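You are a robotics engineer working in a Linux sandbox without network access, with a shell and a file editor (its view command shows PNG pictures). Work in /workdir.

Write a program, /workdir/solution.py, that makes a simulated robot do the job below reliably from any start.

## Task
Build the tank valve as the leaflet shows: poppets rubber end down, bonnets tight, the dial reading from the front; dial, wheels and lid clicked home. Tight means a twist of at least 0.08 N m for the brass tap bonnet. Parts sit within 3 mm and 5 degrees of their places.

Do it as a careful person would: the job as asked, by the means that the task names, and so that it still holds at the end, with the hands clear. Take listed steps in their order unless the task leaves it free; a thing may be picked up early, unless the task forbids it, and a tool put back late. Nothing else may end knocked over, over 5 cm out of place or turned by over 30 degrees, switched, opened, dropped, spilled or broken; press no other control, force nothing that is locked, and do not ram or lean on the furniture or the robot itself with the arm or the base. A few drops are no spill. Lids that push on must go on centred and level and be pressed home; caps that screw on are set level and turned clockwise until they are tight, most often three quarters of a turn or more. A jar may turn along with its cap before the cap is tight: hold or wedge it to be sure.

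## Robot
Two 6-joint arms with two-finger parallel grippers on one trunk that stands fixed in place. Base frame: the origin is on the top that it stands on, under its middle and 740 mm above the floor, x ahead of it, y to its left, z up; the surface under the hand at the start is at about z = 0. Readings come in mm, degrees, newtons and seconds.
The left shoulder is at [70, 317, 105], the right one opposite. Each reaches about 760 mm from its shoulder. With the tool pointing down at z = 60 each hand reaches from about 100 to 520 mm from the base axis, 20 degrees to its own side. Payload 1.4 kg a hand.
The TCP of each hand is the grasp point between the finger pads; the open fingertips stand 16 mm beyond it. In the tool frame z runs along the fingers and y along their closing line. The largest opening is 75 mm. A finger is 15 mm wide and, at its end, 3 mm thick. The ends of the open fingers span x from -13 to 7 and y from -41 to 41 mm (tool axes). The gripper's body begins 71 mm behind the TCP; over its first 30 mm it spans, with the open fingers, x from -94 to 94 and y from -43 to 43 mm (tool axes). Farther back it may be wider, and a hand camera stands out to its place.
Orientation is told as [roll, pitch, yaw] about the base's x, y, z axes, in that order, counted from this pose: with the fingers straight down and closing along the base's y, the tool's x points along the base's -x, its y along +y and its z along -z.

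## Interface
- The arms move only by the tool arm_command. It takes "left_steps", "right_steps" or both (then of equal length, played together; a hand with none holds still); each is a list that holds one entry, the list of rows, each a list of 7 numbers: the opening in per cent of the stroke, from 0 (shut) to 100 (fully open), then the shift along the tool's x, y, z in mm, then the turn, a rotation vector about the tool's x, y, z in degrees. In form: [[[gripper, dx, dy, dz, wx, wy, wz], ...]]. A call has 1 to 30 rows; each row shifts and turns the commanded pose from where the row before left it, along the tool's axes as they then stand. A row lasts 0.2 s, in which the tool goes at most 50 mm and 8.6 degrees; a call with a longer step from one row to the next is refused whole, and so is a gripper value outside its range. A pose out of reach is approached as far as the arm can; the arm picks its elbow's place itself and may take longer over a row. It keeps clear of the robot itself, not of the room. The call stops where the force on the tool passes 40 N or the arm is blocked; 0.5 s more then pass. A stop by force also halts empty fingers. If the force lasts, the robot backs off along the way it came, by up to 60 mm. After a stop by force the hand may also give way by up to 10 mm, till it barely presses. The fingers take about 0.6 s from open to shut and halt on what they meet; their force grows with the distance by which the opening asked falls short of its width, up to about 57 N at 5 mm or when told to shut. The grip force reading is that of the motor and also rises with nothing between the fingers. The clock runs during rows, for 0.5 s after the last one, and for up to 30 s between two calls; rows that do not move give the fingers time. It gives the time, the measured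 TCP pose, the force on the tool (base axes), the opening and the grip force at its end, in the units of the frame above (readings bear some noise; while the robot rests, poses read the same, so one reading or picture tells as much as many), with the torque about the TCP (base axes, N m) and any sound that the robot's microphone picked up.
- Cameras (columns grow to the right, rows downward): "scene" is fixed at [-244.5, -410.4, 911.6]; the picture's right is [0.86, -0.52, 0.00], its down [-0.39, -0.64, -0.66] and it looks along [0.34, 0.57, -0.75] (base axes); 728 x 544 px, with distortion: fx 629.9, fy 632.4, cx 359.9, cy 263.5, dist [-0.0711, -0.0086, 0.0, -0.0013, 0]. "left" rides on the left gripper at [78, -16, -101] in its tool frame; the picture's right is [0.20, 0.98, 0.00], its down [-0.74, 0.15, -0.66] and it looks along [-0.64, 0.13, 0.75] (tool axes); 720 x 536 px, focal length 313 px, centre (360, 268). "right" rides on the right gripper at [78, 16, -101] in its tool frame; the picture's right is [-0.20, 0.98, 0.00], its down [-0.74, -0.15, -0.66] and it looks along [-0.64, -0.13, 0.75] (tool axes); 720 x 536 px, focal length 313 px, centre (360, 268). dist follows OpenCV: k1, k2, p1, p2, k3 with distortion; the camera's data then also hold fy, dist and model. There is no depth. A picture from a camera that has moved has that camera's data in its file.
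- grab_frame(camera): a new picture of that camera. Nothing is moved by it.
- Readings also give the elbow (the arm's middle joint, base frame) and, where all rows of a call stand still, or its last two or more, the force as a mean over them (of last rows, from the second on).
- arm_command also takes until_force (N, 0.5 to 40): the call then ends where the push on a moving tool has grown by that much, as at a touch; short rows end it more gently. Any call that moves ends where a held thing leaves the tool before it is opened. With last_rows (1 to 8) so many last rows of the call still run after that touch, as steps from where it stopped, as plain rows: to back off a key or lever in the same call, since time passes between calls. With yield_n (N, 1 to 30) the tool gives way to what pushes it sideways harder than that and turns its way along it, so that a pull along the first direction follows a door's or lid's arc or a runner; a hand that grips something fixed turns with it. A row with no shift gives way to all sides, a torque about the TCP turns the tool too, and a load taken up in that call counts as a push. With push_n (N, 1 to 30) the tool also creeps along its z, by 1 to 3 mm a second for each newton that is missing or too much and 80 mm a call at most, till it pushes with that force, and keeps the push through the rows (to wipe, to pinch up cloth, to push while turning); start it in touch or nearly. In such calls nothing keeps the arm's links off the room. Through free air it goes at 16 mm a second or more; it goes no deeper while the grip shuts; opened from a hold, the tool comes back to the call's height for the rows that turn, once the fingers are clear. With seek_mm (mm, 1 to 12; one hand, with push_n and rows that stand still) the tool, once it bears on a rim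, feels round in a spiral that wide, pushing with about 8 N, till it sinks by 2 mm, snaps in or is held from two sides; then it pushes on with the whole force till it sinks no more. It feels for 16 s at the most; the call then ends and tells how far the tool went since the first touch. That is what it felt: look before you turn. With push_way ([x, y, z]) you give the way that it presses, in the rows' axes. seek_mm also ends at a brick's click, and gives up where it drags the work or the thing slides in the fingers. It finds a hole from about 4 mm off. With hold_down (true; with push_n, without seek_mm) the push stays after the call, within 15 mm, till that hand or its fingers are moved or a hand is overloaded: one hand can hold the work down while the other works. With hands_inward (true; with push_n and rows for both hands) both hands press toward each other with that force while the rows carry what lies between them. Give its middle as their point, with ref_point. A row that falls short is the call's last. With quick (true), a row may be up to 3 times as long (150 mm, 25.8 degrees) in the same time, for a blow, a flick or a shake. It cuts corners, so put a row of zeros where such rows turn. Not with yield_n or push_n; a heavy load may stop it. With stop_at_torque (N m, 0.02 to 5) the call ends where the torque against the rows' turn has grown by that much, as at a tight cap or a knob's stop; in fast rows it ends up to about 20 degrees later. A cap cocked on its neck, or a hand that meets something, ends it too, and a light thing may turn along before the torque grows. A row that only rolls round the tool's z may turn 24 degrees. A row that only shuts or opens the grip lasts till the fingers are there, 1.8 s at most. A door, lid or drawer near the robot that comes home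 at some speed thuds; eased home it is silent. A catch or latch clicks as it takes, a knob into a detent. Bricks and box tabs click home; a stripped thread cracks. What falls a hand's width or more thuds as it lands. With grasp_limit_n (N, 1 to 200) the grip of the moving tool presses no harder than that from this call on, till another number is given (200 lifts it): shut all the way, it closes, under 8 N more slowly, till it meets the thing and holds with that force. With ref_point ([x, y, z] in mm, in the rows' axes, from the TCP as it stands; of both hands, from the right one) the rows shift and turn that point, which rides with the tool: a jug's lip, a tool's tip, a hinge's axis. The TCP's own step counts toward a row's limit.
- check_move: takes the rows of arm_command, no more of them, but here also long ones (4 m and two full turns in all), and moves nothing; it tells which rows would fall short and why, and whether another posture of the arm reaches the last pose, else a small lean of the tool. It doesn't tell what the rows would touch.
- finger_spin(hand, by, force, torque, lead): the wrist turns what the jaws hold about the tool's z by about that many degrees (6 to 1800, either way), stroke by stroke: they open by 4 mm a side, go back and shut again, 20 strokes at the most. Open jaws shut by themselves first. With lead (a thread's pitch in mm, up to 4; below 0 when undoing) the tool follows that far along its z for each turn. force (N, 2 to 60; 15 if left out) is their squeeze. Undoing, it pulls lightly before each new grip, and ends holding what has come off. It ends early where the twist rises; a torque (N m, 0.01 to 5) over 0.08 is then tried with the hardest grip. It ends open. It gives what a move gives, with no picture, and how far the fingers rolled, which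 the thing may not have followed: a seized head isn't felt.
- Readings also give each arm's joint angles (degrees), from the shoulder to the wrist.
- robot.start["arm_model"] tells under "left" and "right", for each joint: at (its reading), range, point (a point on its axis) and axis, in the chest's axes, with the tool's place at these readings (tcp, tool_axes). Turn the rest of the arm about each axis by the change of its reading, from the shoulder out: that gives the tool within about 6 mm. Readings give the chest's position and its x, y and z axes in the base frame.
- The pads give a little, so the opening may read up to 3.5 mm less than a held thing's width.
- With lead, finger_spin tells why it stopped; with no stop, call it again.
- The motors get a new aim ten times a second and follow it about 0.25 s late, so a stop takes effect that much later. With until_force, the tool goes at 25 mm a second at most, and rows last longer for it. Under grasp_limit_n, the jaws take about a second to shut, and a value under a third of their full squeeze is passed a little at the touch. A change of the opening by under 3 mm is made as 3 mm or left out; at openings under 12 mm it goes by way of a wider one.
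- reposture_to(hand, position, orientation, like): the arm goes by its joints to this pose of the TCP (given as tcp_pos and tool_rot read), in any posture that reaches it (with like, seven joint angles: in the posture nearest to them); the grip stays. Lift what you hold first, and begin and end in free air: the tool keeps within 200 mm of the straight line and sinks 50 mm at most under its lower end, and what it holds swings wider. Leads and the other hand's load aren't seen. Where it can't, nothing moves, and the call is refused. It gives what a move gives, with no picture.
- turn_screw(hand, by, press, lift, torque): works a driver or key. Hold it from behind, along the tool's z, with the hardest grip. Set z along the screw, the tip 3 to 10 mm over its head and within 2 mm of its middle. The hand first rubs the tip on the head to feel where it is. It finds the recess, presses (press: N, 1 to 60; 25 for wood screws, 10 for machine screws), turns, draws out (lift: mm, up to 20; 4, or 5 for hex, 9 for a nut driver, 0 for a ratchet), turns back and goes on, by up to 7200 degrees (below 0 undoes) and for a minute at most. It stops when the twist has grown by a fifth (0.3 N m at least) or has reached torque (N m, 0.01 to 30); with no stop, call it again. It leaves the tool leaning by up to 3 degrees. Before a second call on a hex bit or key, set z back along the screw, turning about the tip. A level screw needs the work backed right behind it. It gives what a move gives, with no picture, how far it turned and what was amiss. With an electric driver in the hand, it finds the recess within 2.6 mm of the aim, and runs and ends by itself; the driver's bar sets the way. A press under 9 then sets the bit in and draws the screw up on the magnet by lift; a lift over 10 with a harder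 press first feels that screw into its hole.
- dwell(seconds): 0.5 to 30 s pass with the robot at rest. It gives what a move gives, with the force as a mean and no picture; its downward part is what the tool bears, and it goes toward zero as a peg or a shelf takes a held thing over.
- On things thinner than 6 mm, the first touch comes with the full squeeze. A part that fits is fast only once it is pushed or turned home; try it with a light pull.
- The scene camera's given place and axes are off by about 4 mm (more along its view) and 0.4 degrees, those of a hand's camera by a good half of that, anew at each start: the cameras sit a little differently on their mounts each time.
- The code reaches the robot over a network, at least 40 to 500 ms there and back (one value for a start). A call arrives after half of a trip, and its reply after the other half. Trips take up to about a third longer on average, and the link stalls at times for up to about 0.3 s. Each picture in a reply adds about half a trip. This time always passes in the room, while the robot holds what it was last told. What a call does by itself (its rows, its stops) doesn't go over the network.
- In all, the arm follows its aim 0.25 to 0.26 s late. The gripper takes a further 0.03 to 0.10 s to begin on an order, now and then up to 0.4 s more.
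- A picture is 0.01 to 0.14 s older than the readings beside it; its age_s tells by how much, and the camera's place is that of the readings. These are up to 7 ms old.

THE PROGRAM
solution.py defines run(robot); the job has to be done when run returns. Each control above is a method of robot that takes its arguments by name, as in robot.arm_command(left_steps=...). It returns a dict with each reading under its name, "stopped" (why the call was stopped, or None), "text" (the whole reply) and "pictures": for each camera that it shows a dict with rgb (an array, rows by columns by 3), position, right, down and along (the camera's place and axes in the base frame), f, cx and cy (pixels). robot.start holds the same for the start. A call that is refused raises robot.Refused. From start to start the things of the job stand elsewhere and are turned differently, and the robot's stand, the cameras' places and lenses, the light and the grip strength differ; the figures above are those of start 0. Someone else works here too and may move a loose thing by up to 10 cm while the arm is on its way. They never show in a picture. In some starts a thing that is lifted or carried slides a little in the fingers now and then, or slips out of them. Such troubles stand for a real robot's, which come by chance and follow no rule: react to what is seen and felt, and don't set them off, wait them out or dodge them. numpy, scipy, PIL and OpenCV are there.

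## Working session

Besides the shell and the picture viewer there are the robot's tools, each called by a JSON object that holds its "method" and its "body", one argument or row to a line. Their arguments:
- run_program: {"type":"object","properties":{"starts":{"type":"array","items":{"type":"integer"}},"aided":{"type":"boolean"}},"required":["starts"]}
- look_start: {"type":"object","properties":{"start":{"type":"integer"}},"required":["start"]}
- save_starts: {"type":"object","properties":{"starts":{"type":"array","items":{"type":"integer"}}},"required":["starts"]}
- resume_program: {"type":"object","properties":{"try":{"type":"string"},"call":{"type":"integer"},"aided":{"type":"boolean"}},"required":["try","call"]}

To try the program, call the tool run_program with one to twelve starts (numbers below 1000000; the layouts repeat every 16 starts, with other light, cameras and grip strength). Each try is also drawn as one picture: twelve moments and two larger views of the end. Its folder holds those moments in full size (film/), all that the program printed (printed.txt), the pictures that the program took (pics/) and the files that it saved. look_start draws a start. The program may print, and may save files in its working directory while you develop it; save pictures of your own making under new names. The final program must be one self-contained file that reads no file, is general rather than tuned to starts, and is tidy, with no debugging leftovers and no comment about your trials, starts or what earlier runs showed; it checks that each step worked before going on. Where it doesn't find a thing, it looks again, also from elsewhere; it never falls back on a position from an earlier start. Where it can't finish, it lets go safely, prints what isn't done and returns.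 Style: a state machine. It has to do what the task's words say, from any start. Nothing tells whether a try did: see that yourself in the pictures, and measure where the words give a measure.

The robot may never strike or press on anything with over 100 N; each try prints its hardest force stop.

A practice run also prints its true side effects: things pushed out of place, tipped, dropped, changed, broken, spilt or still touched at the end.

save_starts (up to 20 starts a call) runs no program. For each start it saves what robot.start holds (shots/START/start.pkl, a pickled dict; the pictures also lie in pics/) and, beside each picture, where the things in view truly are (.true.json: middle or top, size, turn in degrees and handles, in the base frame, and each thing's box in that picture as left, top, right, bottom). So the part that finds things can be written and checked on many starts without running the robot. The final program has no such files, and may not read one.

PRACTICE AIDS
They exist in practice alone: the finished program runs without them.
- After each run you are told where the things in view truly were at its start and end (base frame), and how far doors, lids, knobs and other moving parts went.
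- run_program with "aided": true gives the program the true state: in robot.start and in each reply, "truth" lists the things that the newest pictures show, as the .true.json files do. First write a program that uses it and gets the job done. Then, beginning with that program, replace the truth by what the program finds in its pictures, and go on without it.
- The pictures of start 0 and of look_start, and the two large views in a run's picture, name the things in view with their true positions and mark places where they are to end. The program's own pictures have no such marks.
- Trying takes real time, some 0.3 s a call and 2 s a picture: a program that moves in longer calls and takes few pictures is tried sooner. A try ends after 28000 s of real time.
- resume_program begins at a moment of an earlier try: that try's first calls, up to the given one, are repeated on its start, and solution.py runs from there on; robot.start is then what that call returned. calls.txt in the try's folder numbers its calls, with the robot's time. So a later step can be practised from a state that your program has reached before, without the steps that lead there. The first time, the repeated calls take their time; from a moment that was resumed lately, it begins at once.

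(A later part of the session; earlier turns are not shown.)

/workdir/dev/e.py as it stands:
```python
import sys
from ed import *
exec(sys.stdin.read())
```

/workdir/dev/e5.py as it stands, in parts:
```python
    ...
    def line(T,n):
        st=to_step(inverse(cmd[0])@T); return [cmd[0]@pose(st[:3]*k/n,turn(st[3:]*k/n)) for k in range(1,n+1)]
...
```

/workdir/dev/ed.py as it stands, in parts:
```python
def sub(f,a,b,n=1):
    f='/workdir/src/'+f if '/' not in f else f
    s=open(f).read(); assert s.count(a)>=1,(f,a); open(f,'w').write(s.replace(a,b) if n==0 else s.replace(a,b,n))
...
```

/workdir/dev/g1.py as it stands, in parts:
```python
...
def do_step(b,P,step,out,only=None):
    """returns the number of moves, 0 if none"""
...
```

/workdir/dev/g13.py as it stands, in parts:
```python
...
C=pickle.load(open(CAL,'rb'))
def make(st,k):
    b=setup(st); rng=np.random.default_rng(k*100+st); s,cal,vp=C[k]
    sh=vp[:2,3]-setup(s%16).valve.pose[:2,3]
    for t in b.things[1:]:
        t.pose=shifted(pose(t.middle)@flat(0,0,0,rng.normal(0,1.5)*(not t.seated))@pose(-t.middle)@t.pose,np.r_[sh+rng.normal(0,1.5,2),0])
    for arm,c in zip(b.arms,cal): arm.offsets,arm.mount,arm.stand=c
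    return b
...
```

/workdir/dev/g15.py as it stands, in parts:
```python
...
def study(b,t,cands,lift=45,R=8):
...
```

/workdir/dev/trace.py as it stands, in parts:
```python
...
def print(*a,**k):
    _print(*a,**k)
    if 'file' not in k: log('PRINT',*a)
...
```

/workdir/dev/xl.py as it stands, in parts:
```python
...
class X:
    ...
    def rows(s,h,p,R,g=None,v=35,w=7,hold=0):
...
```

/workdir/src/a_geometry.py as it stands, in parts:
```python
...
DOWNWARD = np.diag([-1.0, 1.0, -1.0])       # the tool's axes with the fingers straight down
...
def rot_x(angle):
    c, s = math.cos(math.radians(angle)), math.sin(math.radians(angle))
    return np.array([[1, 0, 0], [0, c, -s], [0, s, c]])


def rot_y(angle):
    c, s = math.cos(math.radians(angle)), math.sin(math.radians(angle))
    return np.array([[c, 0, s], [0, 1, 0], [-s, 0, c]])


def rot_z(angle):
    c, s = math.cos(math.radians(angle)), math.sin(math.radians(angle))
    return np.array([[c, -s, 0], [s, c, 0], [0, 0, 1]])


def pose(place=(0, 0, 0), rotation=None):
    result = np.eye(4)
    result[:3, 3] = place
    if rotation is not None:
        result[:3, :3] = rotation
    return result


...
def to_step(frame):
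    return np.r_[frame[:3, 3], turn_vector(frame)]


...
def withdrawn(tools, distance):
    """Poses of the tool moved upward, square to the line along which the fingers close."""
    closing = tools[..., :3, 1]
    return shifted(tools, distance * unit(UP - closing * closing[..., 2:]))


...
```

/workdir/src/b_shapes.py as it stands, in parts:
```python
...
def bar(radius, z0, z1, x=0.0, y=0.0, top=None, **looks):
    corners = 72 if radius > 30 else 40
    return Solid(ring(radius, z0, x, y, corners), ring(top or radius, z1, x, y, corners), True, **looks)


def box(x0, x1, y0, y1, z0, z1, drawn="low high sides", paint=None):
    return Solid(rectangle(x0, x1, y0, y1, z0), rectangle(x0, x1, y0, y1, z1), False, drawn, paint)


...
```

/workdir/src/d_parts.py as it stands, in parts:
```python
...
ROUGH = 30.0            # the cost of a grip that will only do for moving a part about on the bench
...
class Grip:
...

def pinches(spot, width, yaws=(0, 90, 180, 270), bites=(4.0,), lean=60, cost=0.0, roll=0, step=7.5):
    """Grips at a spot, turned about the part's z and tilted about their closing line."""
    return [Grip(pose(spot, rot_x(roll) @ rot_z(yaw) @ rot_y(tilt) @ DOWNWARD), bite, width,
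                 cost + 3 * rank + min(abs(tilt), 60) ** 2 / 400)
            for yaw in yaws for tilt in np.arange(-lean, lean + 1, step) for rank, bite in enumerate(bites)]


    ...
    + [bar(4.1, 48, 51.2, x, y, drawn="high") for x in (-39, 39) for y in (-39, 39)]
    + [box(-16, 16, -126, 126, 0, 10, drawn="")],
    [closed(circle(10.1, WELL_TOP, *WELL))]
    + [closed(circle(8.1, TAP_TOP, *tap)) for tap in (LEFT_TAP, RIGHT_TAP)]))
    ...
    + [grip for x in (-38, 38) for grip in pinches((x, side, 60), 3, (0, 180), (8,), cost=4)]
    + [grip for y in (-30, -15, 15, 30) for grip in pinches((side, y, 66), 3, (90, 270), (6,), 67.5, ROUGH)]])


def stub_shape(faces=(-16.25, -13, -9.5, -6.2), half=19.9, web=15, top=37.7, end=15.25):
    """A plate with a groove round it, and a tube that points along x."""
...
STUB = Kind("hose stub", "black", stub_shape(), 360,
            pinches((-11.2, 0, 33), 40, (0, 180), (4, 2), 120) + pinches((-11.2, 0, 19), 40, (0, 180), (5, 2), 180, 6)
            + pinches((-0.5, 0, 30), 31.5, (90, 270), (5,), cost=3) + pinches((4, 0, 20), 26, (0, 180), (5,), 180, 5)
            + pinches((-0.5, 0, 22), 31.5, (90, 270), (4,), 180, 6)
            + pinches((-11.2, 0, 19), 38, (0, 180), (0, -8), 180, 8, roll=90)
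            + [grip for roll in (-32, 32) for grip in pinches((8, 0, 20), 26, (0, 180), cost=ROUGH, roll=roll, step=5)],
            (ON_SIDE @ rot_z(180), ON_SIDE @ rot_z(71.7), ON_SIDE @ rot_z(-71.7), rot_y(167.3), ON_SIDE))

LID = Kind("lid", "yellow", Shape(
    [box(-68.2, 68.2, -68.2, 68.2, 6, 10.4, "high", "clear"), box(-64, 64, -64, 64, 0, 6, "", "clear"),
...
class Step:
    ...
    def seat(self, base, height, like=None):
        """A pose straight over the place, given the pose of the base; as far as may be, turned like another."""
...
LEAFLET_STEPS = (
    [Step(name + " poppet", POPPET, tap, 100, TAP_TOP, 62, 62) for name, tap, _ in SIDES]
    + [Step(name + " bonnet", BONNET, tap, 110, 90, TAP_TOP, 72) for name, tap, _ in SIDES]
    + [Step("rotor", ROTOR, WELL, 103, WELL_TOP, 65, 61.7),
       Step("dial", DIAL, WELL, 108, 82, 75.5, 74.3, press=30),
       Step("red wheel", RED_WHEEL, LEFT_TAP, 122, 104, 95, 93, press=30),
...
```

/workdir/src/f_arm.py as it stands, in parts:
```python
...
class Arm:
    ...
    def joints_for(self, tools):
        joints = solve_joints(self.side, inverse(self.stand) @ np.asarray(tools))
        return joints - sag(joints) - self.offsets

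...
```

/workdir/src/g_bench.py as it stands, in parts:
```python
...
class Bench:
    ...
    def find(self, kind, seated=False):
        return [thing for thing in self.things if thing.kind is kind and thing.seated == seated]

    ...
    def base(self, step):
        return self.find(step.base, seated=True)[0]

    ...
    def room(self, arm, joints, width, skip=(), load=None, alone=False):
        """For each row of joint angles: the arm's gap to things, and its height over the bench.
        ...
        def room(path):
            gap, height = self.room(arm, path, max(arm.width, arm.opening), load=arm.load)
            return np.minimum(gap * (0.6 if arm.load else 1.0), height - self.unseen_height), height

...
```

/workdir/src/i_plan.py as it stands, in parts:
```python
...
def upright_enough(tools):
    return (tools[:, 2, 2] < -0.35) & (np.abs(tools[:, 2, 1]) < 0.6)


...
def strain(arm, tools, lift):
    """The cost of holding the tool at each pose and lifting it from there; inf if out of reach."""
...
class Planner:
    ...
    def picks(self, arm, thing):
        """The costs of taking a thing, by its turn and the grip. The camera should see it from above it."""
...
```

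```bash
cd /workdir; cp -r src bak/src_030pre; python3 dev/e.py <<'E'
sub('d_parts.py','''    + [box(-16, 16, -126, 126, 0, 10, drawn="")],
''','''    + [box(-14, 14, -124, 124, 0, 4, drawn="")]
    + [bar(*size, 0, y, drawn="") for y in (-113, 113) for size in ((8, 4, 5.5), (5.5, 5.5, 10))],
''')
sub('d_parts.py','''def pinches(spot, width, yaws=(0, 90, 180, 270), bites=(4.0,), lean=60, cost=0.0, roll=0, step=7.5):
    """Grips at a spot, turned about the part's z and tilted about their closing line."""
    return [Grip(pose(spot, rot_x(roll) @ rot_z(yaw) @ rot_y(tilt) @ DOWNWARD), bite, width,
                 cost + 3 * rank + min(abs(tilt), 60) ** 2 / 400)
            for yaw in yaws for tilt in np.arange(-lean, lean + 1, step) for rank, bite in enumerate(bites)]
''','''def pinches(spot, width, yaws=(0, 90, 180, 270), bites=(4.0,), lean=60, cost=0.0, roll=0, step=7.5, least=0):
    """Grips at a spot, turned about the part's z and tilted about their closing line, by least to lean."""
    tilts = [tilt for tilt in np.arange(-lean, lean + 1, step) if abs(tilt) >= least]
    return [Grip(pose(spot, rot_x(roll) @ rot_z(yaw) @ rot_y(tilt) @ DOWNWARD), bite, width,
                 cost + 3 * rank + min(abs(tilt), 60) ** 2 / 400)
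            for yaw in yaws for tilt in tilts for rank, bite in enumerate(bites)]
''')
sub('d_parts.py','''    + [grip for y in (-30, -15, 15, 30) for grip in pinches((side, y, 66), 3, (90, 270), (6,), 67.5, ROUGH)]])
''','''    + [grip for y in (-30, -15, 15, 30) for grip in pinches((side, y, 66), 3, (90, 270), (6,), 67.5, ROUGH)]
    + [grip for y in (-30, -22, -15, 15, 22, 30)
       for grip in pinches((side, y, 70), 3, (90, 270), (4,), 72.5, ROUGH + 10, step=2.5, least=65)]])
''')
sub('d_parts.py','''            + [grip for roll in (-32, 32) for grip in pinches((8, 0, 20), 26, (0, 180), cost=ROUGH, roll=roll, step=5)],
''','''            + [grip for roll in (-32, 32) for grip in pinches((8, 0, 20), 26, (0, 180), cost=ROUGH, roll=roll, step=5)]
            + [grip for roll in (-40, -35, 35, 40)
               for grip in pinches((10.5, 0, 20), 26, (0, 180), (3,), 55, ROUGH + 10, roll, step=2.5, least=42)],
''')
sub('i_plan.py','''(tools[:, 2, 2] < -0.35) & (np.abs(tools[:, 2, 1]) < 0.6)''','''(tools[:, 2, 2] < -0.29) & (np.abs(tools[:, 2, 1]) < 0.66)''')
E
cd dev; cat lib.py | head -30; time ONLY="housing|stub" OMP_NUM_THREADS=1 python3 g13.py 10; time ONLY="red" OMP_NUM_THREADS=1 python3 g13.py 14
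```

```text
"""loads src/*.py into this namespace + dev helpers"""
import glob,json,pickle,os,sys,time
for _f in sorted(glob.glob('/workdir/src/*.py')):
    exec(compile(open(_f).read(),_f,'exec'))
np.set_printoptions(precision=2, suppress=True, linewidth=220)
def loadpic(f):
    d=json.load(open(f[:-4]+'.json')); d['rgb']=cv2.imread(f)[...,::-1].copy(); return d
def overlay(view,items,crop=None,sc=3,gamma=0.8,pad=12,size=None):
    """items: (shape, placed in camera frame[, colour])"""
    outs=[view.outline(it[0],it[1],gap=4/sc)[1] for it in items]
    if crop is None:
        a=np.vstack(outs)
        if len(a)==0: a=np.array([[360,200.]])
        crop=np.r_[np.maximum(a.min(0)-pad,0),np.minimum(a.max(0)+pad,view.rgb.shape[1::-1])].astype(int)
    crop=np.array(crop)
    if size: sc=size/max(crop[2]-crop[0],crop[3]-crop[1])
    im=cv2.resize(view.rgb[crop[1]:crop[3],crop[0]:crop[2],::-1],None,fx=sc,fy=sc,interpolation=cv2.INTER_CUBIC if sc>=1 else cv2.INTER_AREA)
    im=(255*(im/255.)**gamma).astype(np.uint8)
    for it,px in zip(items,outs):
        for u in (px-crop[:2]+.5)*sc-.5:
            x,y=int(round(u[0])),int(round(u[1]))
            if 0<=x<im.shape[1] and 0<=y<im.shape[0]: im[y,x]=it[2] if len(it)>2 else (255,255,0)
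    return im
def montage(ims,cols,out,labels=None):
    H=max(i.shape[0] for i in ims);W=max(i.shape[1] for i in ims)
    M=np.zeros(((len(ims)+cols-1)//cols*H,cols*W,3),np.uint8)
    for k,i in enumerate(ims):
        M[k//cols*H:k//cols*H+i.shape[0],k%cols*W:k%cols*W+i.shape[1]]=i
        if labels: cv2.putText(M,str(labels[k]),(k%cols*W+2,k//cols*H+12),0,0.42,(0,255,255),1)
    cv2.imwrite(out,M)
10/31   right hose stub: NO PLAN [array([ 615.28, -125.72,    0.  ,   -0.  ,   -0.  , -143.09])] 0.2s
10/35   right hose stub: NO PLAN [array([ 612.07, -126.89,    0.  ,   -0.  ,   -0.  , -140.57])] 0.2s
bad 2 of 36
bad 0 of 36
real	1m43.376s
user	3m16.011s
sys	0m6.353s

real	0m7.495s
user	0m12.962s
sys	0m0.594s
```

```bash
cd /workdir/dev; cat g15.py; cat g16.py; cat g1.py; cat g6.py | head -40
```

```text
from g14 import *
def study(b,t,cands,lift=45,R=8):
    n=len(cands); cands=[(k,g) for k,g in cands if g.fits(t.kind.shape)]; print(len(cands),'of',n,'fit')
    for arm in b.arms:
            tools=t.pose@np.array([g.tool for k,g in cands]); ok=np.flatnonzero(upright_enough(tools)); m=margin(arm,tools[ok],lift); rows=[]
            for i,mm in zip(ok[m>=0],m[m>=0]):
                k,g=cands[i]; J=arm.joints_for([withdrawn(tools[i],h) for h in(0,13,lift)])
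                gap,h=b.room(arm,J,g.width+9,alone=True); gg=min(gap.min(),h.min())
                rows.append((mm,gg,k,J[0].round(),'h %.0f'%h.min(),[(o.kind.name,round(float(x),1)) for o in b.things if (x:=b.room(arm,J,g.width+9,[y for y in b.things if y is not o],alone=True)[0].min())<3]))
            rows.sort(key=lambda r:-min(r[0],30)-3*min(r[1],3))
            for r in rows[:R]: print(arm.name,'margin %d gap %.1f'%r[:2],*r[2:])
if __name__=='__main__':
 for k in (8,):
  b=make(10,k); print('== cal',k)
  for step in LEAFLET_STEPS[:8]:
    t=b.find(step.kind)[0]; t.pose=step.seat(b.base(step).pose,step.home); t.seated=True
  t=b.find(HOUSING)[0]; S=WALL_MIDDLE
  c=[(('seg',side,x,z,bite,yaw,tilt),Grip(pose((x,side,z),rot_z(yaw)@rot_y(tilt)@DOWNWARD),bite,52.6,0)) for side in(-S,S) for x in (-42,42) for z in (62,68) for bite in (8,) for yaw in (90,270) for tilt in (-67.5,-60,-52.5,-45,-37.5,37.5,45,52.5,60,67.5)]
  if k==8: study(b,t,c)
  t.pose=LEAFLET_STEPS[8].seat(b.valve.pose,40); t.seated=True
  t=max(b.find(STUB),key=lambda t:t.pose[0,3]); b.things.remove(min(b.find(STUB),key=lambda t:t.pose[0,3])); print(to_step(t.pose))
  print('twisted')
  c=[(('tube',x,bite,tw,yaw,tilt),Grip(pose((x,0,20),rot_z(yaw+tw)@rot_y(tilt)@DOWNWARD),bite,34,0)) for x in (10,) for bite in (4,) for tw in (-45,-30,-20,-10,10,20,30,45) for yaw in (0,180) for tilt in np.arange(-80,81,2.5)]
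  study(b,t,c)
from g15 import *
import g15,g14
g15.upright_enough=lambda tools:(tools[:,2,2]<-.2)
for k in (8,31):
  b=make(10,k); print('== cal',k)
  for step in LEAFLET_STEPS[:8]:
    t=b.find(step.kind)[0]; t.pose=step.seat(b.base(step).pose,step.home); t.seated=True
  t=b.find(HOUSING)[0]; S=WALL_MIDDLE
  c=[(('full',side,y,z,bite,yaw,tilt),Grip(pose((side,y,z),rot_z(yaw)@rot_y(tilt)@DOWNWARD),bite,3,0)) for side in(-S,S) for y in (-45,-38,-30,-22,-15,15,22,30,38,45) for z in (66,70) for bite in (4,) for yaw in (90,270) for tilt in np.r_[-80:-49:2.5,50:81:2.5]]
  study(b,t,c,45,5); print('lift 25'); study(b,t,c,25,5)
  t.pose=LEAFLET_STEPS[8].seat(b.valve.pose,40); t.seated=True
  t=max(b.find(STUB),key=lambda t:t.pose[0,3]); b.things.remove(min(b.find(STUB),key=lambda t:t.pose[0,3])); print(to_step(t.pose))
  c=[(('tube',x,bite,roll,yaw,tilt),Grip(pose((x,0,20),rot_x(roll)@rot_z(yaw)@rot_y(tilt)@DOWNWARD),bite,26,0)) for x in (11,) for bite in (3,) for roll in range(-85,86,5) for yaw in (0,180) for tilt in np.arange(-80,81,2.5)]
  study(b,t,c)
from lib import *
from multiprocessing import Pool
K={k.name:k for k in list(KINDS.values())+[VALVE,STAND]}
def setup(st):
    r=FakeRobot(st); arms=[Arm(r,'left'),Arm(r,'right')]; b=Bench(arms)
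    for a in arms: a.joints=PARKED.copy(); a.sightings=[0]*7
    b.things+=[Thing(K[n],p,K[n] in (VALVE,LEAFLET)) for n,p in pickle.load(open('/workdir/dev/layouts.pkl','rb'))[st] if K[n] is not STAND]; b.valve=b.things[1]
    b.ground=[t.pose[:2,3] for t in b.things[2:] if t.kind is not LEAFLET]
    return b
def describe(step,m):
    tp=m.start@m.grip.tool; tq=m.goal@m.grip.tool
    return f'  {step.title:16s} {m.thing.kind.name[:7]} {m.arm.name:5s} cost {m.cost:5.1f} from {m.thing.pose[:2,3].round()} tilt {angle_between(tp[:3,2],-UP):.0f}/{angle_between(tq[:3,2],-UP):.0f} w {m.grip.width} bite {m.grip.bite} {"" if m.final else "RELAY "+str(m.goal[:3,3].round())+" %.0f>%.0f"%(angle_between(m.start[:3,2],UP),angle_between(m.goal[:3,2],UP))}'
def do_step(b,P,step,out,only=None):
    """returns the number of moves, 0 if none"""
    for k in range(8):
        th=[only] if only else b.find(step.kind)
        t=time.time(); m=step.kind is HOUSING and not only and P.rescue(step,LEAFLET_STEPS[9:]) or P.plan(step,th)
        if m is None: out.append(f'  {step.title}: NO PLAN {[to_step(x.pose) for x in th]} {time.time()-t:.1f}s'); break
        if not m.final or m.cost>15 or time.time()-t>3 or only: out.append(describe(step,m)+f' {time.time()-t:.1f}s')
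        m.thing.pose=m.goal
        if m.final: m.thing.seated=True; m.thing.pose=step.seat(b.base(step).pose,step.home,m.goal); return k+1
    th[0].pose=step.seat(b.base(step).pose,step.home); th[0].seated=True; return 0
def go(st):
    b=setup(st); P=Planner(b); out=[f'== {st} valve {to_step(b.valve.pose)}']
    for step in LEAFLET_STEPS: do_step(b,P,step,out)
    return '\n'.join(out)
if __name__=='__main__':
    with Pool(2) as p:
        for o in p.imap(go,[int(a) for a in sys.argv[1:]] or range(16)): print(o)
from g1 import *
def load_job(path):
    src=open('/workdir/dev/trace.py').read(); exec(src[src.index('def revive'):src.index('RESUME={}')],globals())
    return revive(pickle.load(open(path,'rb')),None)[1]
if __name__=='__main__':
  for p,h in (('024_start10/states/626_RECOVER.pkl',1),('023_start26/states/650_RECOVER.pkl',1),('023_start26/states/237_RECOVER.pkl',0),('023_start10/states/243_RECOVER.pkl',0)):
    job=load_job('/workdir/runs/'+p); arm=job.arms[h]; b=job.bench
    *body,tl=arm.frames(arm.joints); B=place_balls(tl,gripper_balls(arm.side,round(arm.width)))[0]
    print(p,arm.joints.round(),arm.tool[:3,3])
    for k,s in enumerate(STAND.shape.solids):
        d=s.distance(B[:,:3])-B[:,3]
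        if d.min()<70: print('  solid',k,d.min().round(1),B[d.argmin()].round(),gripper_balls(arm.side,round(arm.width))[d.argmin()].round())
    for f,balls,n in zip(body,LINK_BALLS,'upper fore wrist motor'.split()):
        L=place_balls(f,balls)[0]; print('  ',n,'to stand',[(k,(s.distance(L[:,:3])-L[:,3]).min().round()) for k,s in enumerate(STAND.shape.solids) if (s.distance(L[:,:3])-L[:,3]).min()<60],'to hand',ball_gaps(B[None],L).round())
```

```bash
cd /workdir/dev; cat g14.py; cat > g17.py <<'E'
from g15 import *
for k in (31,35):
  b=make(10,k); print('== cal',k, C[k][0]); P=Planner(b); out=[]
  for step in LEAFLET_STEPS[:8]:
    t=b.find(step.kind)[0]; t.pose=step.seat(b.base(step).pose,step.home); t.seated=True
  t=max(b.find(STUB),key=lambda t:t.pose[0,3]); print(to_step(t.pose), [P.picks(a,t).min() for a in b.arms], b.arms[1].offsets.round(1))
  c=[(('tube',x,bite,roll,yaw,tilt),Grip(pose((x,0,20),rot_x(roll)@rot_z(yaw)@rot_y(tilt)@DOWNWARD),bite,26,0)) for x in (8,10.5,12) for bite in (3,) for roll in range(-50,51,5) for yaw in (0,180) for tilt in np.arange(-80,81,2.5)]
  study(b,t,c,45,10)
  print('own'); study(b,t,[((g.width,g.bite,g.cost),g) for g in STUB.grips],45,6)
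E
OMP_NUM_THREADS=1 python3 g17.py
```

```text
"""search grips for far things in layout 10"""
from g13 import *
def margin(arm,tools,lift):
    """how much farther (mm, outward) the thing could stand"""
    out=unit((tools[:,:3,3]-foot(arm.side)[:3,3])*(1,1,0)); m=np.full(len(tools),-99.)
    for d in range(-20,60,4):
        ok=np.ones(len(tools),bool)
        for h in (0,lift): ok&=joint_room(arm.joints_for(shifted(withdrawn(tools,h),out*d)))>3
        m[ok]=d
    return m
def study(b,t,cands,lift=45):
    cands=[(k,g) for k,g in cands if g.fits(t.kind.shape)]
    for arm in b.arms:
        for T in t.kind.turns:
            tools=t.pose@T@np.array([g.tool for k,g in cands]); ok=np.flatnonzero(upright_enough(tools)); m=margin(arm,tools[ok],lift); rows=[]
            for i,mm in zip(ok[m>-20],m[m>-20]):
                k,g=cands[i]; J=arm.joints_for([shifted(withdrawn(tools[i],h),min(mm,0)*unit((tools[i,:3,3]-foot(arm.side)[:3,3])*(1,1,0))) for h in(0,13,lift)])
                gap,h=b.room(arm,J,g.width+9,[t] if mm<0 else [],alone=True); gg=min(gap.min(),h.min())
                if gg>-3: rows.append((mm,gg,k,J[0].round()))
            rows.sort(key=lambda r:-r[0]-min(r[1],3))
            for r in rows[:int(os.environ.get('R',6))]: print(arm.name,'margin %d gap %.1f'%r[:2],*r[2:])
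if __name__=='__main__':
  b=make(10,1); 
  for step in LEAFLET_STEPS[:8]:
    t=b.find(step.kind)[0]; t.pose=step.seat(b.base(step).pose,step.home); t.seated=True
  t=b.find(HOUSING)[0]; print(to_step(t.pose))
  S=WALL_MIDDLE
  c=[(('full',side,y,z,bite,yaw,tilt),Grip(pose((side,y,z),rot_z(yaw)@rot_y(tilt)@DOWNWARD),bite,3,0)) for side in(-S,S) for y in (-60,-55,-50,-45,-38,-30,30,38,45,50,55,60) for z in (66,70) for bite in (3,6) for yaw in (90,270) for tilt in (-67.5,-60,-52.5,-45,45,52.5,60,67.5)]
  c+=[(('slot',side,y,z,bite,yaw,tilt),Grip(pose((y,side,z),rot_z(yaw)@rot_y(tilt)@DOWNWARD),bite,3,0)) for side in(-S,S) for y in (-55,-45,-30,-20,20,30,45,55) for z in (66,70) for bite in (3,6) for yaw in (0,180) for tilt in (-67.5,-60,-52.5,-45,45,52.5,60,67.5)]
  R=study(b,t,c); print('lift 20'); study(b,t,c,20)
== cal 31 173
[ 749.78 -113.49    0.     -0.     -0.   -118.56] [np.float64(inf), np.float64(99.66330234394266)] [-0.2  0.6  0.4 -4.5  0.3 -1.5]
4658 of 8190 fit
right margin 16 gap 2.2 ('tube', 12, 3, 40, 180, np.float64(-50.0)) [ 12.  68.  43.  14.  71. -57.] h 2 []
right margin 12 gap 2.5 ('tube', 12, 3, 40, 180, np.float64(-47.5)) [ 13.  69.  40.  17.  74. -57.] h 3 []
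right margin 12 gap 2.2 ('tube', 10.5, 3, 40, 180, np.float64(-50.0)) [ 13.  69.  42.  14.  71. -56.] h 2 []
right margin 12 gap 2.2 ('tube', 8, 3, 40, 180, np.float64(-50.0)) [ 13.  69.  41.  15.  72. -56.] h 2 []
right margin 8 gap 2.6 ('tube', 12, 3, 40, 180, np.float64(-45.0)) [ 14.  71.  36.  21.  77. -56.] h 3 []
right margin 8 gap 2.5 ('tube', 10.5, 3, 40, 180, np.float64(-47.5)) [ 13.  70.  39.  18.  74. -56.] h 3 []
right margin 8 gap 2.5 ('tube', 8, 3, 40, 180, np.float64(-47.5)) [ 13.  71.  37.  18.  74. -56.] h 3 []
right margin 4 gap 3.5 ('tube', 10.5, 3, 35, 180, np.float64(-50.0)) [ 12.  74.  29.  25.  69. -54.] h 4 []
right margin 4 gap 3.5 ('tube', 12, 3, 35, 180, np.float64(-50.0)) [ 12.  73.  31.  24.  69. -54.] h 4 []
right margin 4 gap 2.7 ('tube', 12, 3, 40, 180, np.float64(-42.5)) [ 14.  73.  30.  26.  79. -56.] h 3 []
own
801 of 801 fit
right margin 12 gap 2.2 (26, 3, np.float64(46.25)) [ 13.  69.  42.  14.  71. -56.] h 2 []
right margin 8 gap 2.5 (26, 3, np.float64(45.640625)) [ 13.  70.  39.  18.  74. -56.] h 3 []
right margin 4 gap 3.5 (26, 3, np.float64(46.25)) [ 12.  74.  29.  25.  69. -54.] h 4 []
right margin 4 gap 2.6 (26, 3, np.float64(45.0625)) [ 14.  71.  34.  22.  77. -56.] h 3 []
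right margin 0 gap 2.7 (26, 3, np.float64(44.515625)) [ 15.  74.  28.  27.  80. -56.] h 3 []
right margin 16 gap -2.9 (26, 3, np.float64(46.890625)) [ 12.  68.  45.  11.  69. -56.] h -3 []
== cal 35 177
[ 747.81 -116.85    0.     -0.     -0.   -121.3 ] [np.float64(inf), np.float64(80.95136519757152)] [ 0.2  0.6  0.7  0.1  0.8 -0.9]
4658 of 8190 fit
right margin 32 gap 2.5 ('tube', 12, 3, 40, 180, np.float64(-47.5)) [ 14.  61.  56.   4.  77. -55.] h 3 []
right margin 32 gap 2.5 ('tube', 10.5, 3, 40, 180, np.float64(-47.5)) [ 14.  61.  56.   4.  77. -55.] h 3 []
right margin 32 gap 2.5 ('tube', 8, 3, 40, 180, np.float64(-47.5)) [ 14.  62.  54.   5.  77. -55.] h 3 [('hose stub', 3.0)]
right margin 28 gap 3.5 ('tube', 12, 3, 35, 180, np.float64(-50.0)) [ 12.  62.  52.   8.  72. -53.] h 4 []
right margin 36 gap 2.2 ('tube', 12, 3, 40, 180, np.float64(-50.0)) [ 13.  60.  59.   1.  74. -55.] h 2 []
right margin 36 gap 2.2 ('tube', 10.5, 3, 40, 180, np.float64(-50.0)) [ 13.  61.  58.   1.  74. -55.] h 2 []
right margin 36 gap 2.2 ('tube', 8, 3, 40, 180, np.float64(-50.0)) [ 13.  61.  57.   2.  75. -55.] h 2 []
right margin 28 gap 2.6 ('tube', 12, 3, 40, 180, np.float64(-45.0)) [ 15.  62.  53.   7.  80. -55.] h 3 []
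right margin 28 gap 2.6 ('tube', 10.5, 3, 40, 180, np.float64(-45.0)) [ 15.  62.  53.   8.  80. -55.] h 3 []
right margin 28 gap 2.6 ('tube', 8, 3, 40, 180, np.float64(-45.0)) [ 15.  63.  51.   8.  80. -55.] h 3 []
own
801 of 801 fit
right margin 32 gap 2.5 (26, 3, np.float64(45.640625)) [ 14.  61.  56.   4.  77. -55.] h 3 []
right margin 36 gap 2.2 (26, 3, np.float64(46.25)) [ 13.  61.  58.   1.  74. -55.] h 2 []
right margin 28 gap 2.6 (26, 3, np.float64(45.0625)) [ 15.  62.  53.   8.  80. -55.] h 3 []
right margin 24 gap 3.5 (26, 3, np.float64(46.25)) [ 13.  63.  51.   9.  72. -52.] h 4 []
right margin 24 gap 2.7 (26, 3, np.float64(44.515625)) [ 15.  63.  49.  11.  82. -55.] h 3 []
right margin 20 gap 3.6 (26, 3, np.float64(45.640625)) [ 13.  64.  48.  12.  75. -52.] h 4 []
```

```bash
cd /workdir/dev; cat > g18.py <<'E'
from g15 import *
for k in (31,35,3):
  b=make(10,k); print('== cal',k, C[k][0]); P=Planner(b); out=[]
  for step in LEAFLET_STEPS[:8]:
    t=b.find(step.kind)[0]; t.pose=step.seat(b.base(step).pose,step.home); t.seated=True
  print(to_step(b.valve.pose))
  t=min(b.find(STUB),key=lambda t:t.pose[0,3]); print(to_step(t.pose), [P.picks(a,t).min() for a in b.arms], b.arms[1].offsets.round(1))
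  for step in LEAFLET_STEPS[8:9]: do_step(b,P,step,out)
  print('\n'.join(out))
  print(to_step(t.pose), [P.picks(a,t).min() for a in b.arms])
  if k==3: continue
  c=[(('tube',x,bite,roll,yaw,tilt),Grip(pose((x,0,20),rot_x(roll)@rot_z(yaw)@rot_y(tilt)@DOWNWARD),bite,26,0)) for x in (4,8,10.5) for bite in (3,) for roll in range(-50,51,10) for yaw in (0,180) for tilt in np.arange(-80,81,5)]
  study(b,t,c,45,6)
  print('own'); study(b,t,[((g.width,g.bite,g.cost),g) for g in STUB.grips],45,6)
E
OMP_NUM_THREADS=1 python3 g18.py
```

```text
== cal 31 173
[506.48 -85.97   0.     0.     0.    90.04]
[ 615.28 -125.72    0.     -0.     -0.   -143.09] [np.float64(inf), np.float64(inf)] [-0.2  0.6  0.4 -4.5  0.3 -1.5]
  housing          housing left  cost 123.6 from [753.  13.] tilt 68/68 w 3 bite 6 RELAY [ 240. -210.    0.] 0>0 1.3s
[ 615.28 -125.72    0.     -0.     -0.   -143.09] [np.float64(inf), np.float64(inf)]
1142 of 2178 fit
left margin 8 gap -18.7 ('tube', 10.5, 3, 40, 180, np.int64(-25)) [ 40.  66.  37.  30. 106.  80.] h 3 [('valve', -16.6), ('poppet', -16.9), ('rotor', -7.3), ('housing', -13.9), ('red wheel', -4.6), ('bonnet', -17.1), ('green wheel', -18.7), ('dial', -9.6)]
left margin 8 gap -18.7 ('tube', 8, 3, 40, 180, np.int64(-25)) [ 40.  66.  36.  30. 106.  79.] h 3 [('valve', -16.6), ('poppet', -15.0), ('rotor', -6.6), ('housing', -15.9), ('red wheel', -2.9), ('bonnet', -16.6), ('green wheel', -18.7), ('dial', -9.1)]
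left margin 12 gap -20.0 ('tube', 10.5, 3, 40, 180, np.int64(-30)) [ 41.  65.  39.  28. 112.  81.] h 3 [('valve', -18.6), ('poppet', 2.5), ('poppet', -17.4), ('rotor', -10.0), ('housing', -15.7), ('bonnet', -3.0), ('red wheel', -10.7), ('bonnet', -18.4), ('green wheel', -20.0), ('dial', -10.4)]
left margin 8 gap -18.7 ('tube', 4, 3, 40, 180, np.int64(-25)) [ 39.  67.  35.  30. 106.  79.] h 3 [('valve', -16.2), ('poppet', -14.5), ('rotor', -4.2), ('housing', -16.8), ('hose stub', 0.3), ('red wheel', -0.2), ('bonnet', -18.7), ('green wheel', -18.7), ('dial', -6.4)]
left margin 12 gap -20.6 ('tube', 10.5, 3, 40, 180, np.int64(-40)) [ 45.  66.  39.  26. 124.  82.] h 3 [('valve', -17.3), ('poppet', 0.5), ('poppet', -18.9), ('rotor', -18.5), ('housing', -13.7), ('bonnet', -5.3), ('red wheel', -9.8), ('bonnet', -20.3), ('green wheel', -20.6), ('dial', -13.3)]
left margin 4 gap -18.6 ('tube', 10.5, 3, 40, 180, np.int64(-20)) [ 38.  68.  33.  33. 100.  79.] h 4 [('valve', -18.6), ('poppet', -16.3), ('rotor', -4.0), ('housing', -17.3), ('red wheel', 2.0), ('bonnet', -20.9), ('green wheel', -18.1), ('dial', -3.3)]
right margin 32 gap -4.8 ('tube', 4, 3, -40, 180, np.int64(-55)) [ 3. 54. 69. 14. 39. 12.] h 2 [('valve', -2.5), ('housing', -4.8)]
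right margin 36 gap -6.8 ('tube', 8, 3, -40, 180, np.int64(-55)) [ 3. 54. 70. 13. 39. 11.] h 2 [('valve', -4.2), ('housing', -6.8)]
right margin 56 gap -7.0 ('tube', 4, 3, -40, 180, np.int64(-60)) [ 3. 51. 78. -0. 40. 17.] h 2 [('valve', -3.4), ('housing', -7.0)]
right margin 40 gap -7.8 ('tube', 10.5, 3, -40, 180, np.int64(-55)) [ 2. 53. 71. 13. 39. 11.] h 2 [('valve', -5.5), ('housing', -7.8)]
right margin 56 gap -8.1 ('tube', 10.5, 3, -40, 180, np.int64(-60)) [ 2. 50. 80. -1. 40. 17.] h 2 [('valve', -5.8), ('housing', -8.1)]
right margin 52 gap -8.3 ('tube', 10.5, 3, -30, 180, np.int64(-55)) [ 4. 49. 75. 13. 46.  4.] h 5 [('valve', -7.8), ('housing', -8.3)]
own
801 of 801 fit
left margin 16 gap -17.2 (31.5, 5, np.float64(12.0)) [35. 60. 51.  5. 74. -9.] h 0 [('valve', -16.8), ('poppet', -10.9), ('housing', -17.2), ('bonnet', -15.3), ('green wheel', -13.9), ('dial', 0.7)]
left margin 8 gap -19.3 (26, 3, np.float64(44.515625)) [ 45.  67.  38.  26. 127.  83.] h 3 [('valve', -19.3), ('poppet', 0.2), ('poppet', -17.8), ('rotor', -22.3), ('housing', -13.5), ('bonnet', -5.8), ('red wheel', -10.5), ('bonnet', -21.1), ('green wheel', -15.3), ('dial', -12.3)]
left margin 44 gap -27.0 (31.5, 4, 15.0) [ 34.  57.  66. -14.  73.  -7.] h -27 [('valve', -20.0), ('poppet', -16.6), ('rotor', -0.3), ('housing', -25.6), ('bonnet', -16.6), ('green wheel', -17.4), ('dial', -1.6)]
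left margin 20 gap -24.1 (31.5, 4, np.float64(15.0)) [35. 61. 53.  4. 74. -9.] h -7 [('valve', -16.8), ('poppet', -12.2), ('rotor', 0.6), ('housing', -24.1), ('bonnet', -16.1), ('green wheel', -14.8), ('dial', -3.4)]
left margin 4 gap -20.1 (26, 3, np.float64(46.890625)) [ 48.  72.  30.  29. 139.  85.] h 2 [('valve', -20.1), ('poppet', -2.6), ('poppet', -15.3), ('rotor', -18.5), ('housing', -18.3), ('bonnet', -6.7), ('red wheel', -12.4), ('bonnet', -18.2), ('green wheel', -12.9), ('dial', -16.8)]
left margin 8 gap -21.4 (26, 3, np.float64(45.0625)) [ 46.  68.  37.  27. 130.  83.] h 3 [('valve', -21.4), ('poppet', -0.2), ('poppet', -15.5), ('rotor', -20.9), ('housing', -16.5), ('bonnet', -5.5), ('red wheel', -12.8), ('bonnet', -18.4), ('green wheel', -13.8), ('dial', -13.7)]
right margin 40 gap -7.8 (26, 3, np.float64(47.5625)) [ 2. 53. 71. 13. 39. 11.] h 2 [('valve', -5.5), ('housing', -7.8)]
right margin 56 gap -8.7 (26, 4.0, np.float64(39.0)) [ 4. 48. 82. -0. 45. 10.] h 1 [('valve', -6.8), ('housing', -8.7)]
right margin 24 gap -7.1 (26, 3, np.float64(46.890625)) [ 2. 55. 65. 21. 39.  8.] h 2 [('valve', -5.3), ('housing', -7.1)]
right margin 32 gap -9.3 (26, 3, np.float64(46.890625)) [ 3. 53. 68. 20. 42.  5.] h 3 [('valve', -6.5), ('housing', -9.3)]
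right margin 48 gap -9.7 (26, 4.0, np.float64(37.5625)) [ 4. 51. 73. 13. 45.  6.] h 4 [('valve', -6.1), ('housing', -9.7)]
right margin 44 gap -10.2 (26, 3, np.float64(47.5625)) [ 3. 51. 73. 13. 42.  8.] h 3 [('valve', -6.6), ('housing', -10.2)]
== cal 35 177
[500.32 -86.97   0.     0.     0.    90.04]
[ 612.07 -126.89    0.     -0.     -0.   -140.57] [np.float64(inf), np.float64(inf)] [ 0.2  0.6  0.7  0.1  0.8 -0.9]
  housing          housing left  cost 122.7 from [753.  11.] tilt 65/65 w 3 bite 4 RELAY [ 240. -210.    0.] 0>0 1.4s
[ 612.07 -126.89    0.     -0.     -0.   -140.57] [np.float64(inf), np.float64(inf)]
1142 of 2178 fit
left margin 0 gap -17.1 ('tube', 8, 3, 40, 180, np.int64(-20)) [37. 71. 27. 38. 98. 80.] h 4 [('valve', -15.9), ('poppet', -16.0), ('rotor', -3.4), ('housing', -17.0), ('red wheel', 2.8), ('bonnet', -20.9), ('green wheel', -17.1), ('dial', -3.5)]
left margin 4 gap -18.7 ('tube', 10.5, 3, 40, 180, np.int64(-25)) [ 39.  68.  32.  35. 104.  81.] h 3 [('valve', -16.6), ('poppet', -15.6), ('rotor', -7.3), ('housing', -14.4), ('bonnet', 1.8), ('red wheel', -4.9), ('bonnet', -17.1), ('green wheel', -18.7), ('dial', -9.6)]
left margin 4 gap -18.7 ('tube', 8, 3, 40, 180, np.int64(-25)) [ 39.  69.  31.  35. 104.  81.] h 3 [('valve', -16.6), ('poppet', -13.7), ('rotor', -7.3), ('housing', -16.3), ('red wheel', -3.3), ('bonnet', -17.1), ('green wheel', -18.7), ('dial', -9.6)]
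left margin 4 gap -18.7 ('tube', 4, 3, 40, 180, np.int64(-25)) [ 38.  69.  30.  35. 104.  81.] h 3 [('valve', -14.4), ('poppet', -11.5), ('rotor', -5.2), ('housing', -17.0), ('hose stub', 0.3), ('red wheel', -0.8), ('bonnet', -17.3), ('green wheel', -18.7), ('dial', -8.2)]
left margin 4 gap -18.9 ('tube', 10.5, 3, 40, 180, np.int64(-40)) [ 44.  70.  32.  33. 123.  84.] h 3 [('valve', -17.3), ('poppet', 1.3), ('poppet', -18.9), ('rotor', -20.2), ('housing', -13.2), ('bonnet', -1.8), ('red wheel', -6.8), ('bonnet', -20.3), ('green wheel', -17.8), ('dial', -13.3)]
left margin 4 gap -19.6 ('tube', 8, 3, 40, 180, np.int64(-40)) [ 43.  70.  31.  33. 122.  84.] h 3 [('valve', -17.3), ('poppet', 1.4), ('poppet', -18.9), ('rotor', -17.8), ('housing', -13.8), ('bonnet', -1.4), ('red wheel', -5.9), ('bonnet', -20.3), ('green wheel', -19.6), ('dial', -13.3)]
right margin 52 gap -2.6 ('tube', 8, 3, -40, 180, np.int64(-55)) [ 2. 50. 76.  9. 37.  8.] h 2 [('valve', -1.3), ('housing', -2.6)]
right margin 48 gap -2.9 ('tube', 4, 3, -40, 180, np.int64(-55)) [ 2. 51. 75.  9. 37.  8.] h 2 [('valve', 0.5), ('housing', -2.9)]
right margin 56 gap -2.9 ('tube', 4, 3, -40, 180, np.int64(-60)) [ 2. 48. 84. -5. 38. 14.] h 2 [('valve', -0.6), ('housing', -2.9)]
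right margin 24 gap -1.3 ('tube', 8, 3, -40, 180, np.int64(-50)) [ 2. 54. 65. 24. 37.  2.] h 2 [('valve', -1.3), ('housing', -0.7)]
right margin 24 gap -2.5 ('tube', 10.5, 3, -40, 180, np.int64(-50)) [ 2. 54. 66. 24. 37.  1.] h 2 [('valve', -2.5), ('housing', -1.0)]
right margin 52 gap -4.6 ('tube', 10.5, 3, -40, 180, np.int64(-55)) [ 2. 50. 77.  9. 37.  7.] h 2 [('valve', -2.5), ('housing', -4.6)]
own
801 of 801 fit
left margin 12 gap -17.2 (31.5, 5, np.float64(12.0)) [34. 61. 51.  7. 73. -8.] h 0 [('valve', -16.8), ('poppet', -10.9), ('housing', -17.2), ('bonnet', -12.8), ('green wheel', -13.9), ('dial', 0.7)]
left margin 44 gap -27.0 (31.5, 4, 15.0) [ 34.  57.  66. -12.  72.  -6.] h -27 [('valve', -20.0), ('poppet', -14.5), ('rotor', -0.6), ('housing', -25.6), ('bonnet', -16.3), ('green wheel', -18.2), ('dial', -3.1)]
left margin 4 gap -19.3 (26, 3, np.float64(44.515625)) [ 44.  71.  30.  34. 126.  85.] h 3 [('valve', -19.3), ('poppet', -16.0), ('rotor', -21.6), ('housing', -16.5), ('bonnet', -1.7), ('red wheel', -9.4), ('bonnet', -21.1), ('green wheel', -16.5), ('dial', -13.8)]
left margin 16 gap -24.0 (31.5, 4, np.float64(15.0)) [34. 61. 52.  6. 73. -8.] h -7 [('valve', -16.0), ('poppet', -10.1), ('rotor', -0.5), ('housing', -24.0), ('bonnet', -13.6), ('green wheel', -16.2), ('dial', -4.5)]
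left margin 0 gap -21.5 (26, 3, np.float64(45.0625)) [ 45.  73.  27.  35. 129.  85.] h 3 [('valve', -21.5), ('poppet', 1.7), ('poppet', -12.6), ('rotor', -20.1), ('housing', -15.0), ('bonnet', -2.5), ('red wheel', -11.6), ('bonnet', -17.1), ('green wheel', -15.3), ('dial', -17.2)]
left margin 0 gap -21.7 (26, 3, np.float64(45.640625)) [ 46.  76.  22.  38. 132.  86.] h 3 [('valve', -21.7), ('poppet', 0.9), ('poppet', -15.5), ('rotor', -17.1), ('housing', -17.0), ('bonnet', -3.3), ('red wheel', -12.1), ('bonnet', -17.8), ('green wheel', -17.7), ('dial', -20.5)]
right margin 40 gap -2.8 (26, 3, np.float64(46.890625)) [ 2. 52. 72. 16. 37.  4.] h 2 [('valve', -2.5), ('housing', -2.8)]
right margin 32 gap -3.5 (26, 3, np.float64(46.25)) [ 3. 51. 69. 22. 41. -1.] h 4 [('valve', -3.5), ('housing', -3.4)]
right margin 24 gap -2.5 (26, 3, np.float64(46.25)) [ 2. 54. 66. 24. 37.  1.] h 2 [('valve', -2.5), ('housing', -1.0)]
right margin 52 gap -4.6 (26, 3, np.float64(47.5625)) [ 2. 50. 77.  9. 37.  7.] h 2 [('valve', -2.5), ('housing', -4.6)]
right margin 48 gap -5.1 (26, 3, np.float64(46.890625)) [ 3. 49. 74. 15. 40.  1.] h 3 [('valve', -3.5), ('housing', -5.1)]
right margin 56 gap -6.6 (26, 4.0, np.float64(37.5625)) [ 4. 47. 79.  8. 43.  2.] h 4 [('valve', -3.6), ('housing', -6.6)]
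== cal 3 145
[499.83 -84.2    0.     0.     0.    90.04]
[ 613.72 -128.84    0.     -0.     -0.   -141.74] [np.float64(inf), np.float64(29.995059989542334)] [-0.1  0.6  0.5  0.3  0.9 -1.3]
  housing          hose st right cost  54.6 from [ 614. -129.] tilt 38/38 w 40 bite 4 RELAY [ 240. -210.    0.] 0>0 0.6s
  housing          housing left  cost 122.4 from [753.  14.] tilt 68/68 w 3 bite 6 RELAY [150. -60.   0.] 0>0 1.7s
[ 240. -210.    0.    0.    0.  180.] [np.float64(6.863889731809126), np.float64(0.3244998430172219)]
```

```bash
cd /workdir/dev; cat > g18.py <<'E'
from g15 import *
for k in (31,35,3):
  b=make(10,k); print('== cal',k, C[k][0]); P=Planner(b); out=[]; b.arms=b.arms
  for step in LEAFLET_STEPS[:8]:
    t=b.find(step.kind)[0]; t.pose=step.seat(b.base(step).pose,step.home); t.seated=True
  t=min(b.find(STUB),key=lambda t:t.pose[0,3]); print(to_step(t.pose), [P.picks(a,t).min() for a in b.arms], b.arms[1].offsets.round(1))
  arm=b.arms[1]; rows=[]
  for T in t.turns:
    tools=t.pose@T@np.array([g.tool for g in STUB.grips]); s=strain(arm,tools,45)
    for i in np.flatnonzero(np.isfinite(s)):
        g=STUB.grips[i]; J=arm.joints_for([withdrawn(tools[i],h) for h in(0,13,45)])
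        gap,h=b.room(arm,J,g.width+9,alone=True)
        rows.append((min(gap.min(),h.min()),s[i],g,tools[i],J,h.min()))
  rows.sort(key=lambda r:-r[0])
  for gg,s,g,tl,J,h in rows[:8]:
    print('gap %.1f strain %.0f'%(gg,s),g.width,g.bite,'%.0f'%g.cost,tl[:3,2].round(2),J[0].round(),'h %.1f'%h,[(o.kind.name,round(float(x),1)) for o in b.things if (x:=b.room(arm,J,g.width+9,[y for y in b.things if y is not o],alone=True)[0].min())<3])
E
OMP_NUM_THREADS=1 python3 g18.py
```

```text
== cal 31 173
[ 615.28 -125.72    0.     -0.     -0.   -143.09] [np.float64(inf), np.float64(inf)] [-0.2  0.6  0.4 -4.5  0.3 -1.5]
gap -1.4 strain 7 40 4 5 [ 0.57  0.42 -0.71] [ 14.  49.  62.  30.  73. -15.] h 26.2 [('valve', -1.4)]
gap -1.6 strain 7 40 2 8 [ 0.57  0.42 -0.71] [ 13.  49.  63.  30.  73. -16.] h 27.6 [('valve', -1.6)]
gap -3.3 strain 12 40 2 10 [ 0.63  0.48 -0.61] [ 13.  44.  77.  14.  70. -14.] h 25.3 [('valve', -3.3)]
gap -4.7 strain 12 40 4 7 [ 0.63  0.48 -0.61] [ 13.  44.  76.  14.  70. -14.] h 24.1 [('valve', -4.7)]
gap -5.3 strain 34 26 3 47 [ 0.4   0.79 -0.47] [ 2. 55. 65. 21. 39.  8.] h 2.4 [('valve', -5.3)]
gap -5.3 strain 32 26 3 46 [ 0.36  0.79 -0.49] [ 3. 58. 59. 28. 39.  5.] h 2.5 [('valve', -5.3)]
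gap -5.3 strain 54 26 3 46 [ 0.33  0.79 -0.52] [ 3. 61. 51. 37. 38.  2.] h 2.5 [('valve', -5.3)]
gap -5.5 strain 36 26 3 48 [ 0.43  0.79 -0.44] [ 2. 53. 71. 13. 39. 11.] h 2.4 [('valve', -5.5)]
== cal 35 177
[ 612.07 -126.89    0.     -0.     -0.   -140.57] [np.float64(inf), np.float64(inf)] [ 0.2  0.6  0.7  0.1  0.8 -0.9]
gap 0.7 strain 4 40 2 7 [ 0.47  0.39 -0.79] [ 15.  51.  56.  38.  74. -19.] h 28.0 [('valve', 0.7)]
gap 0.0 strain 7 40 2 8 [ 0.55  0.45 -0.71] [ 14.  44.  72.  22.  71. -18.] h 27.6 [('valve', 0.0)]
gap -0.1 strain 4 40 4 4 [ 0.47  0.39 -0.79] [ 15.  51.  55.  38.  74. -19.] h 26.4 [('valve', -0.1)]
gap -1.4 strain 7 40 4 5 [ 0.55  0.45 -0.71] [ 14.  44.  71.  22.  71. -18.] h 26.2 [('valve', -1.4)]
gap -1.6 strain 12 40 2 10 [ 0.61  0.5  -0.61] [ 12.  40.  84.   7.  68. -16.] h 25.3 [('valve', -1.6)]
gap -2.3 strain 12 40 4 7 [ 0.61  0.5  -0.61] [ 13.  40.  83.   7.  68. -16.] h 24.1 [('valve', -2.3)]
gap -2.5 strain 36 26 3 48 [ 0.4   0.81 -0.44] [ 2. 50. 77.  9. 37.  7.] h 2.4 [('valve', -2.5)]
gap -2.5 strain 34 26 3 47 [ 0.36  0.81 -0.47] [ 2. 52. 72. 16. 37.  4.] h 2.4 [('valve', -2.5)]
== cal 3 145
[ 613.72 -128.84    0.     -0.     -0.   -141.74] [np.float64(inf), np.float64(29.995059989542334)] [-0.1  0.6  0.5  0.3  0.9 -1.3]
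gap 2.6 strain 4 40 4 4 [ 0.48  0.38 -0.79] [ 15.  51.  55.  38.  75. -18.] h 26.4 [('valve', 2.6)]
gap 2.2 strain 4 40 2 7 [ 0.48  0.38 -0.79] [ 14.  51.  56.  38.  75. -18.] h 28.0 [('valve', 2.2)]
gap 1.8 strain 7 40 4 5 [ 0.56  0.44 -0.71] [ 14.  44.  71.  22.  72. -17.] h 26.2 [('valve', 1.8)]
gap 1.3 strain 7 40 2 8 [ 0.56  0.44 -0.71] [ 13.  44.  72.  22.  72. -17.] h 27.6 [('valve', 1.3)]
gap 1.1 strain 34 26 3 47 [ 0.38  0.8  -0.47] [ 2. 51. 73. 15. 37.  6.] h 2.4 [('valve', 1.1)]
gap 1.1 strain 36 26 3 48 [ 0.41  0.8  -0.44] [ 2. 49. 78.  8. 38.  9.] h 2.4 [('valve', 1.1)]
gap 1.1 strain 32 26 3 46 [ 0.35  0.8  -0.49] [ 2. 53. 67. 22. 37.  3.] h 2.5 [('valve', 1.1)]
gap 1.1 strain 31 26 3 46 [ 0.31  0.8  -0.52] [ 2. 56. 61. 30. 37. -0.] h 2.5 [('valve', 1.1)]
```

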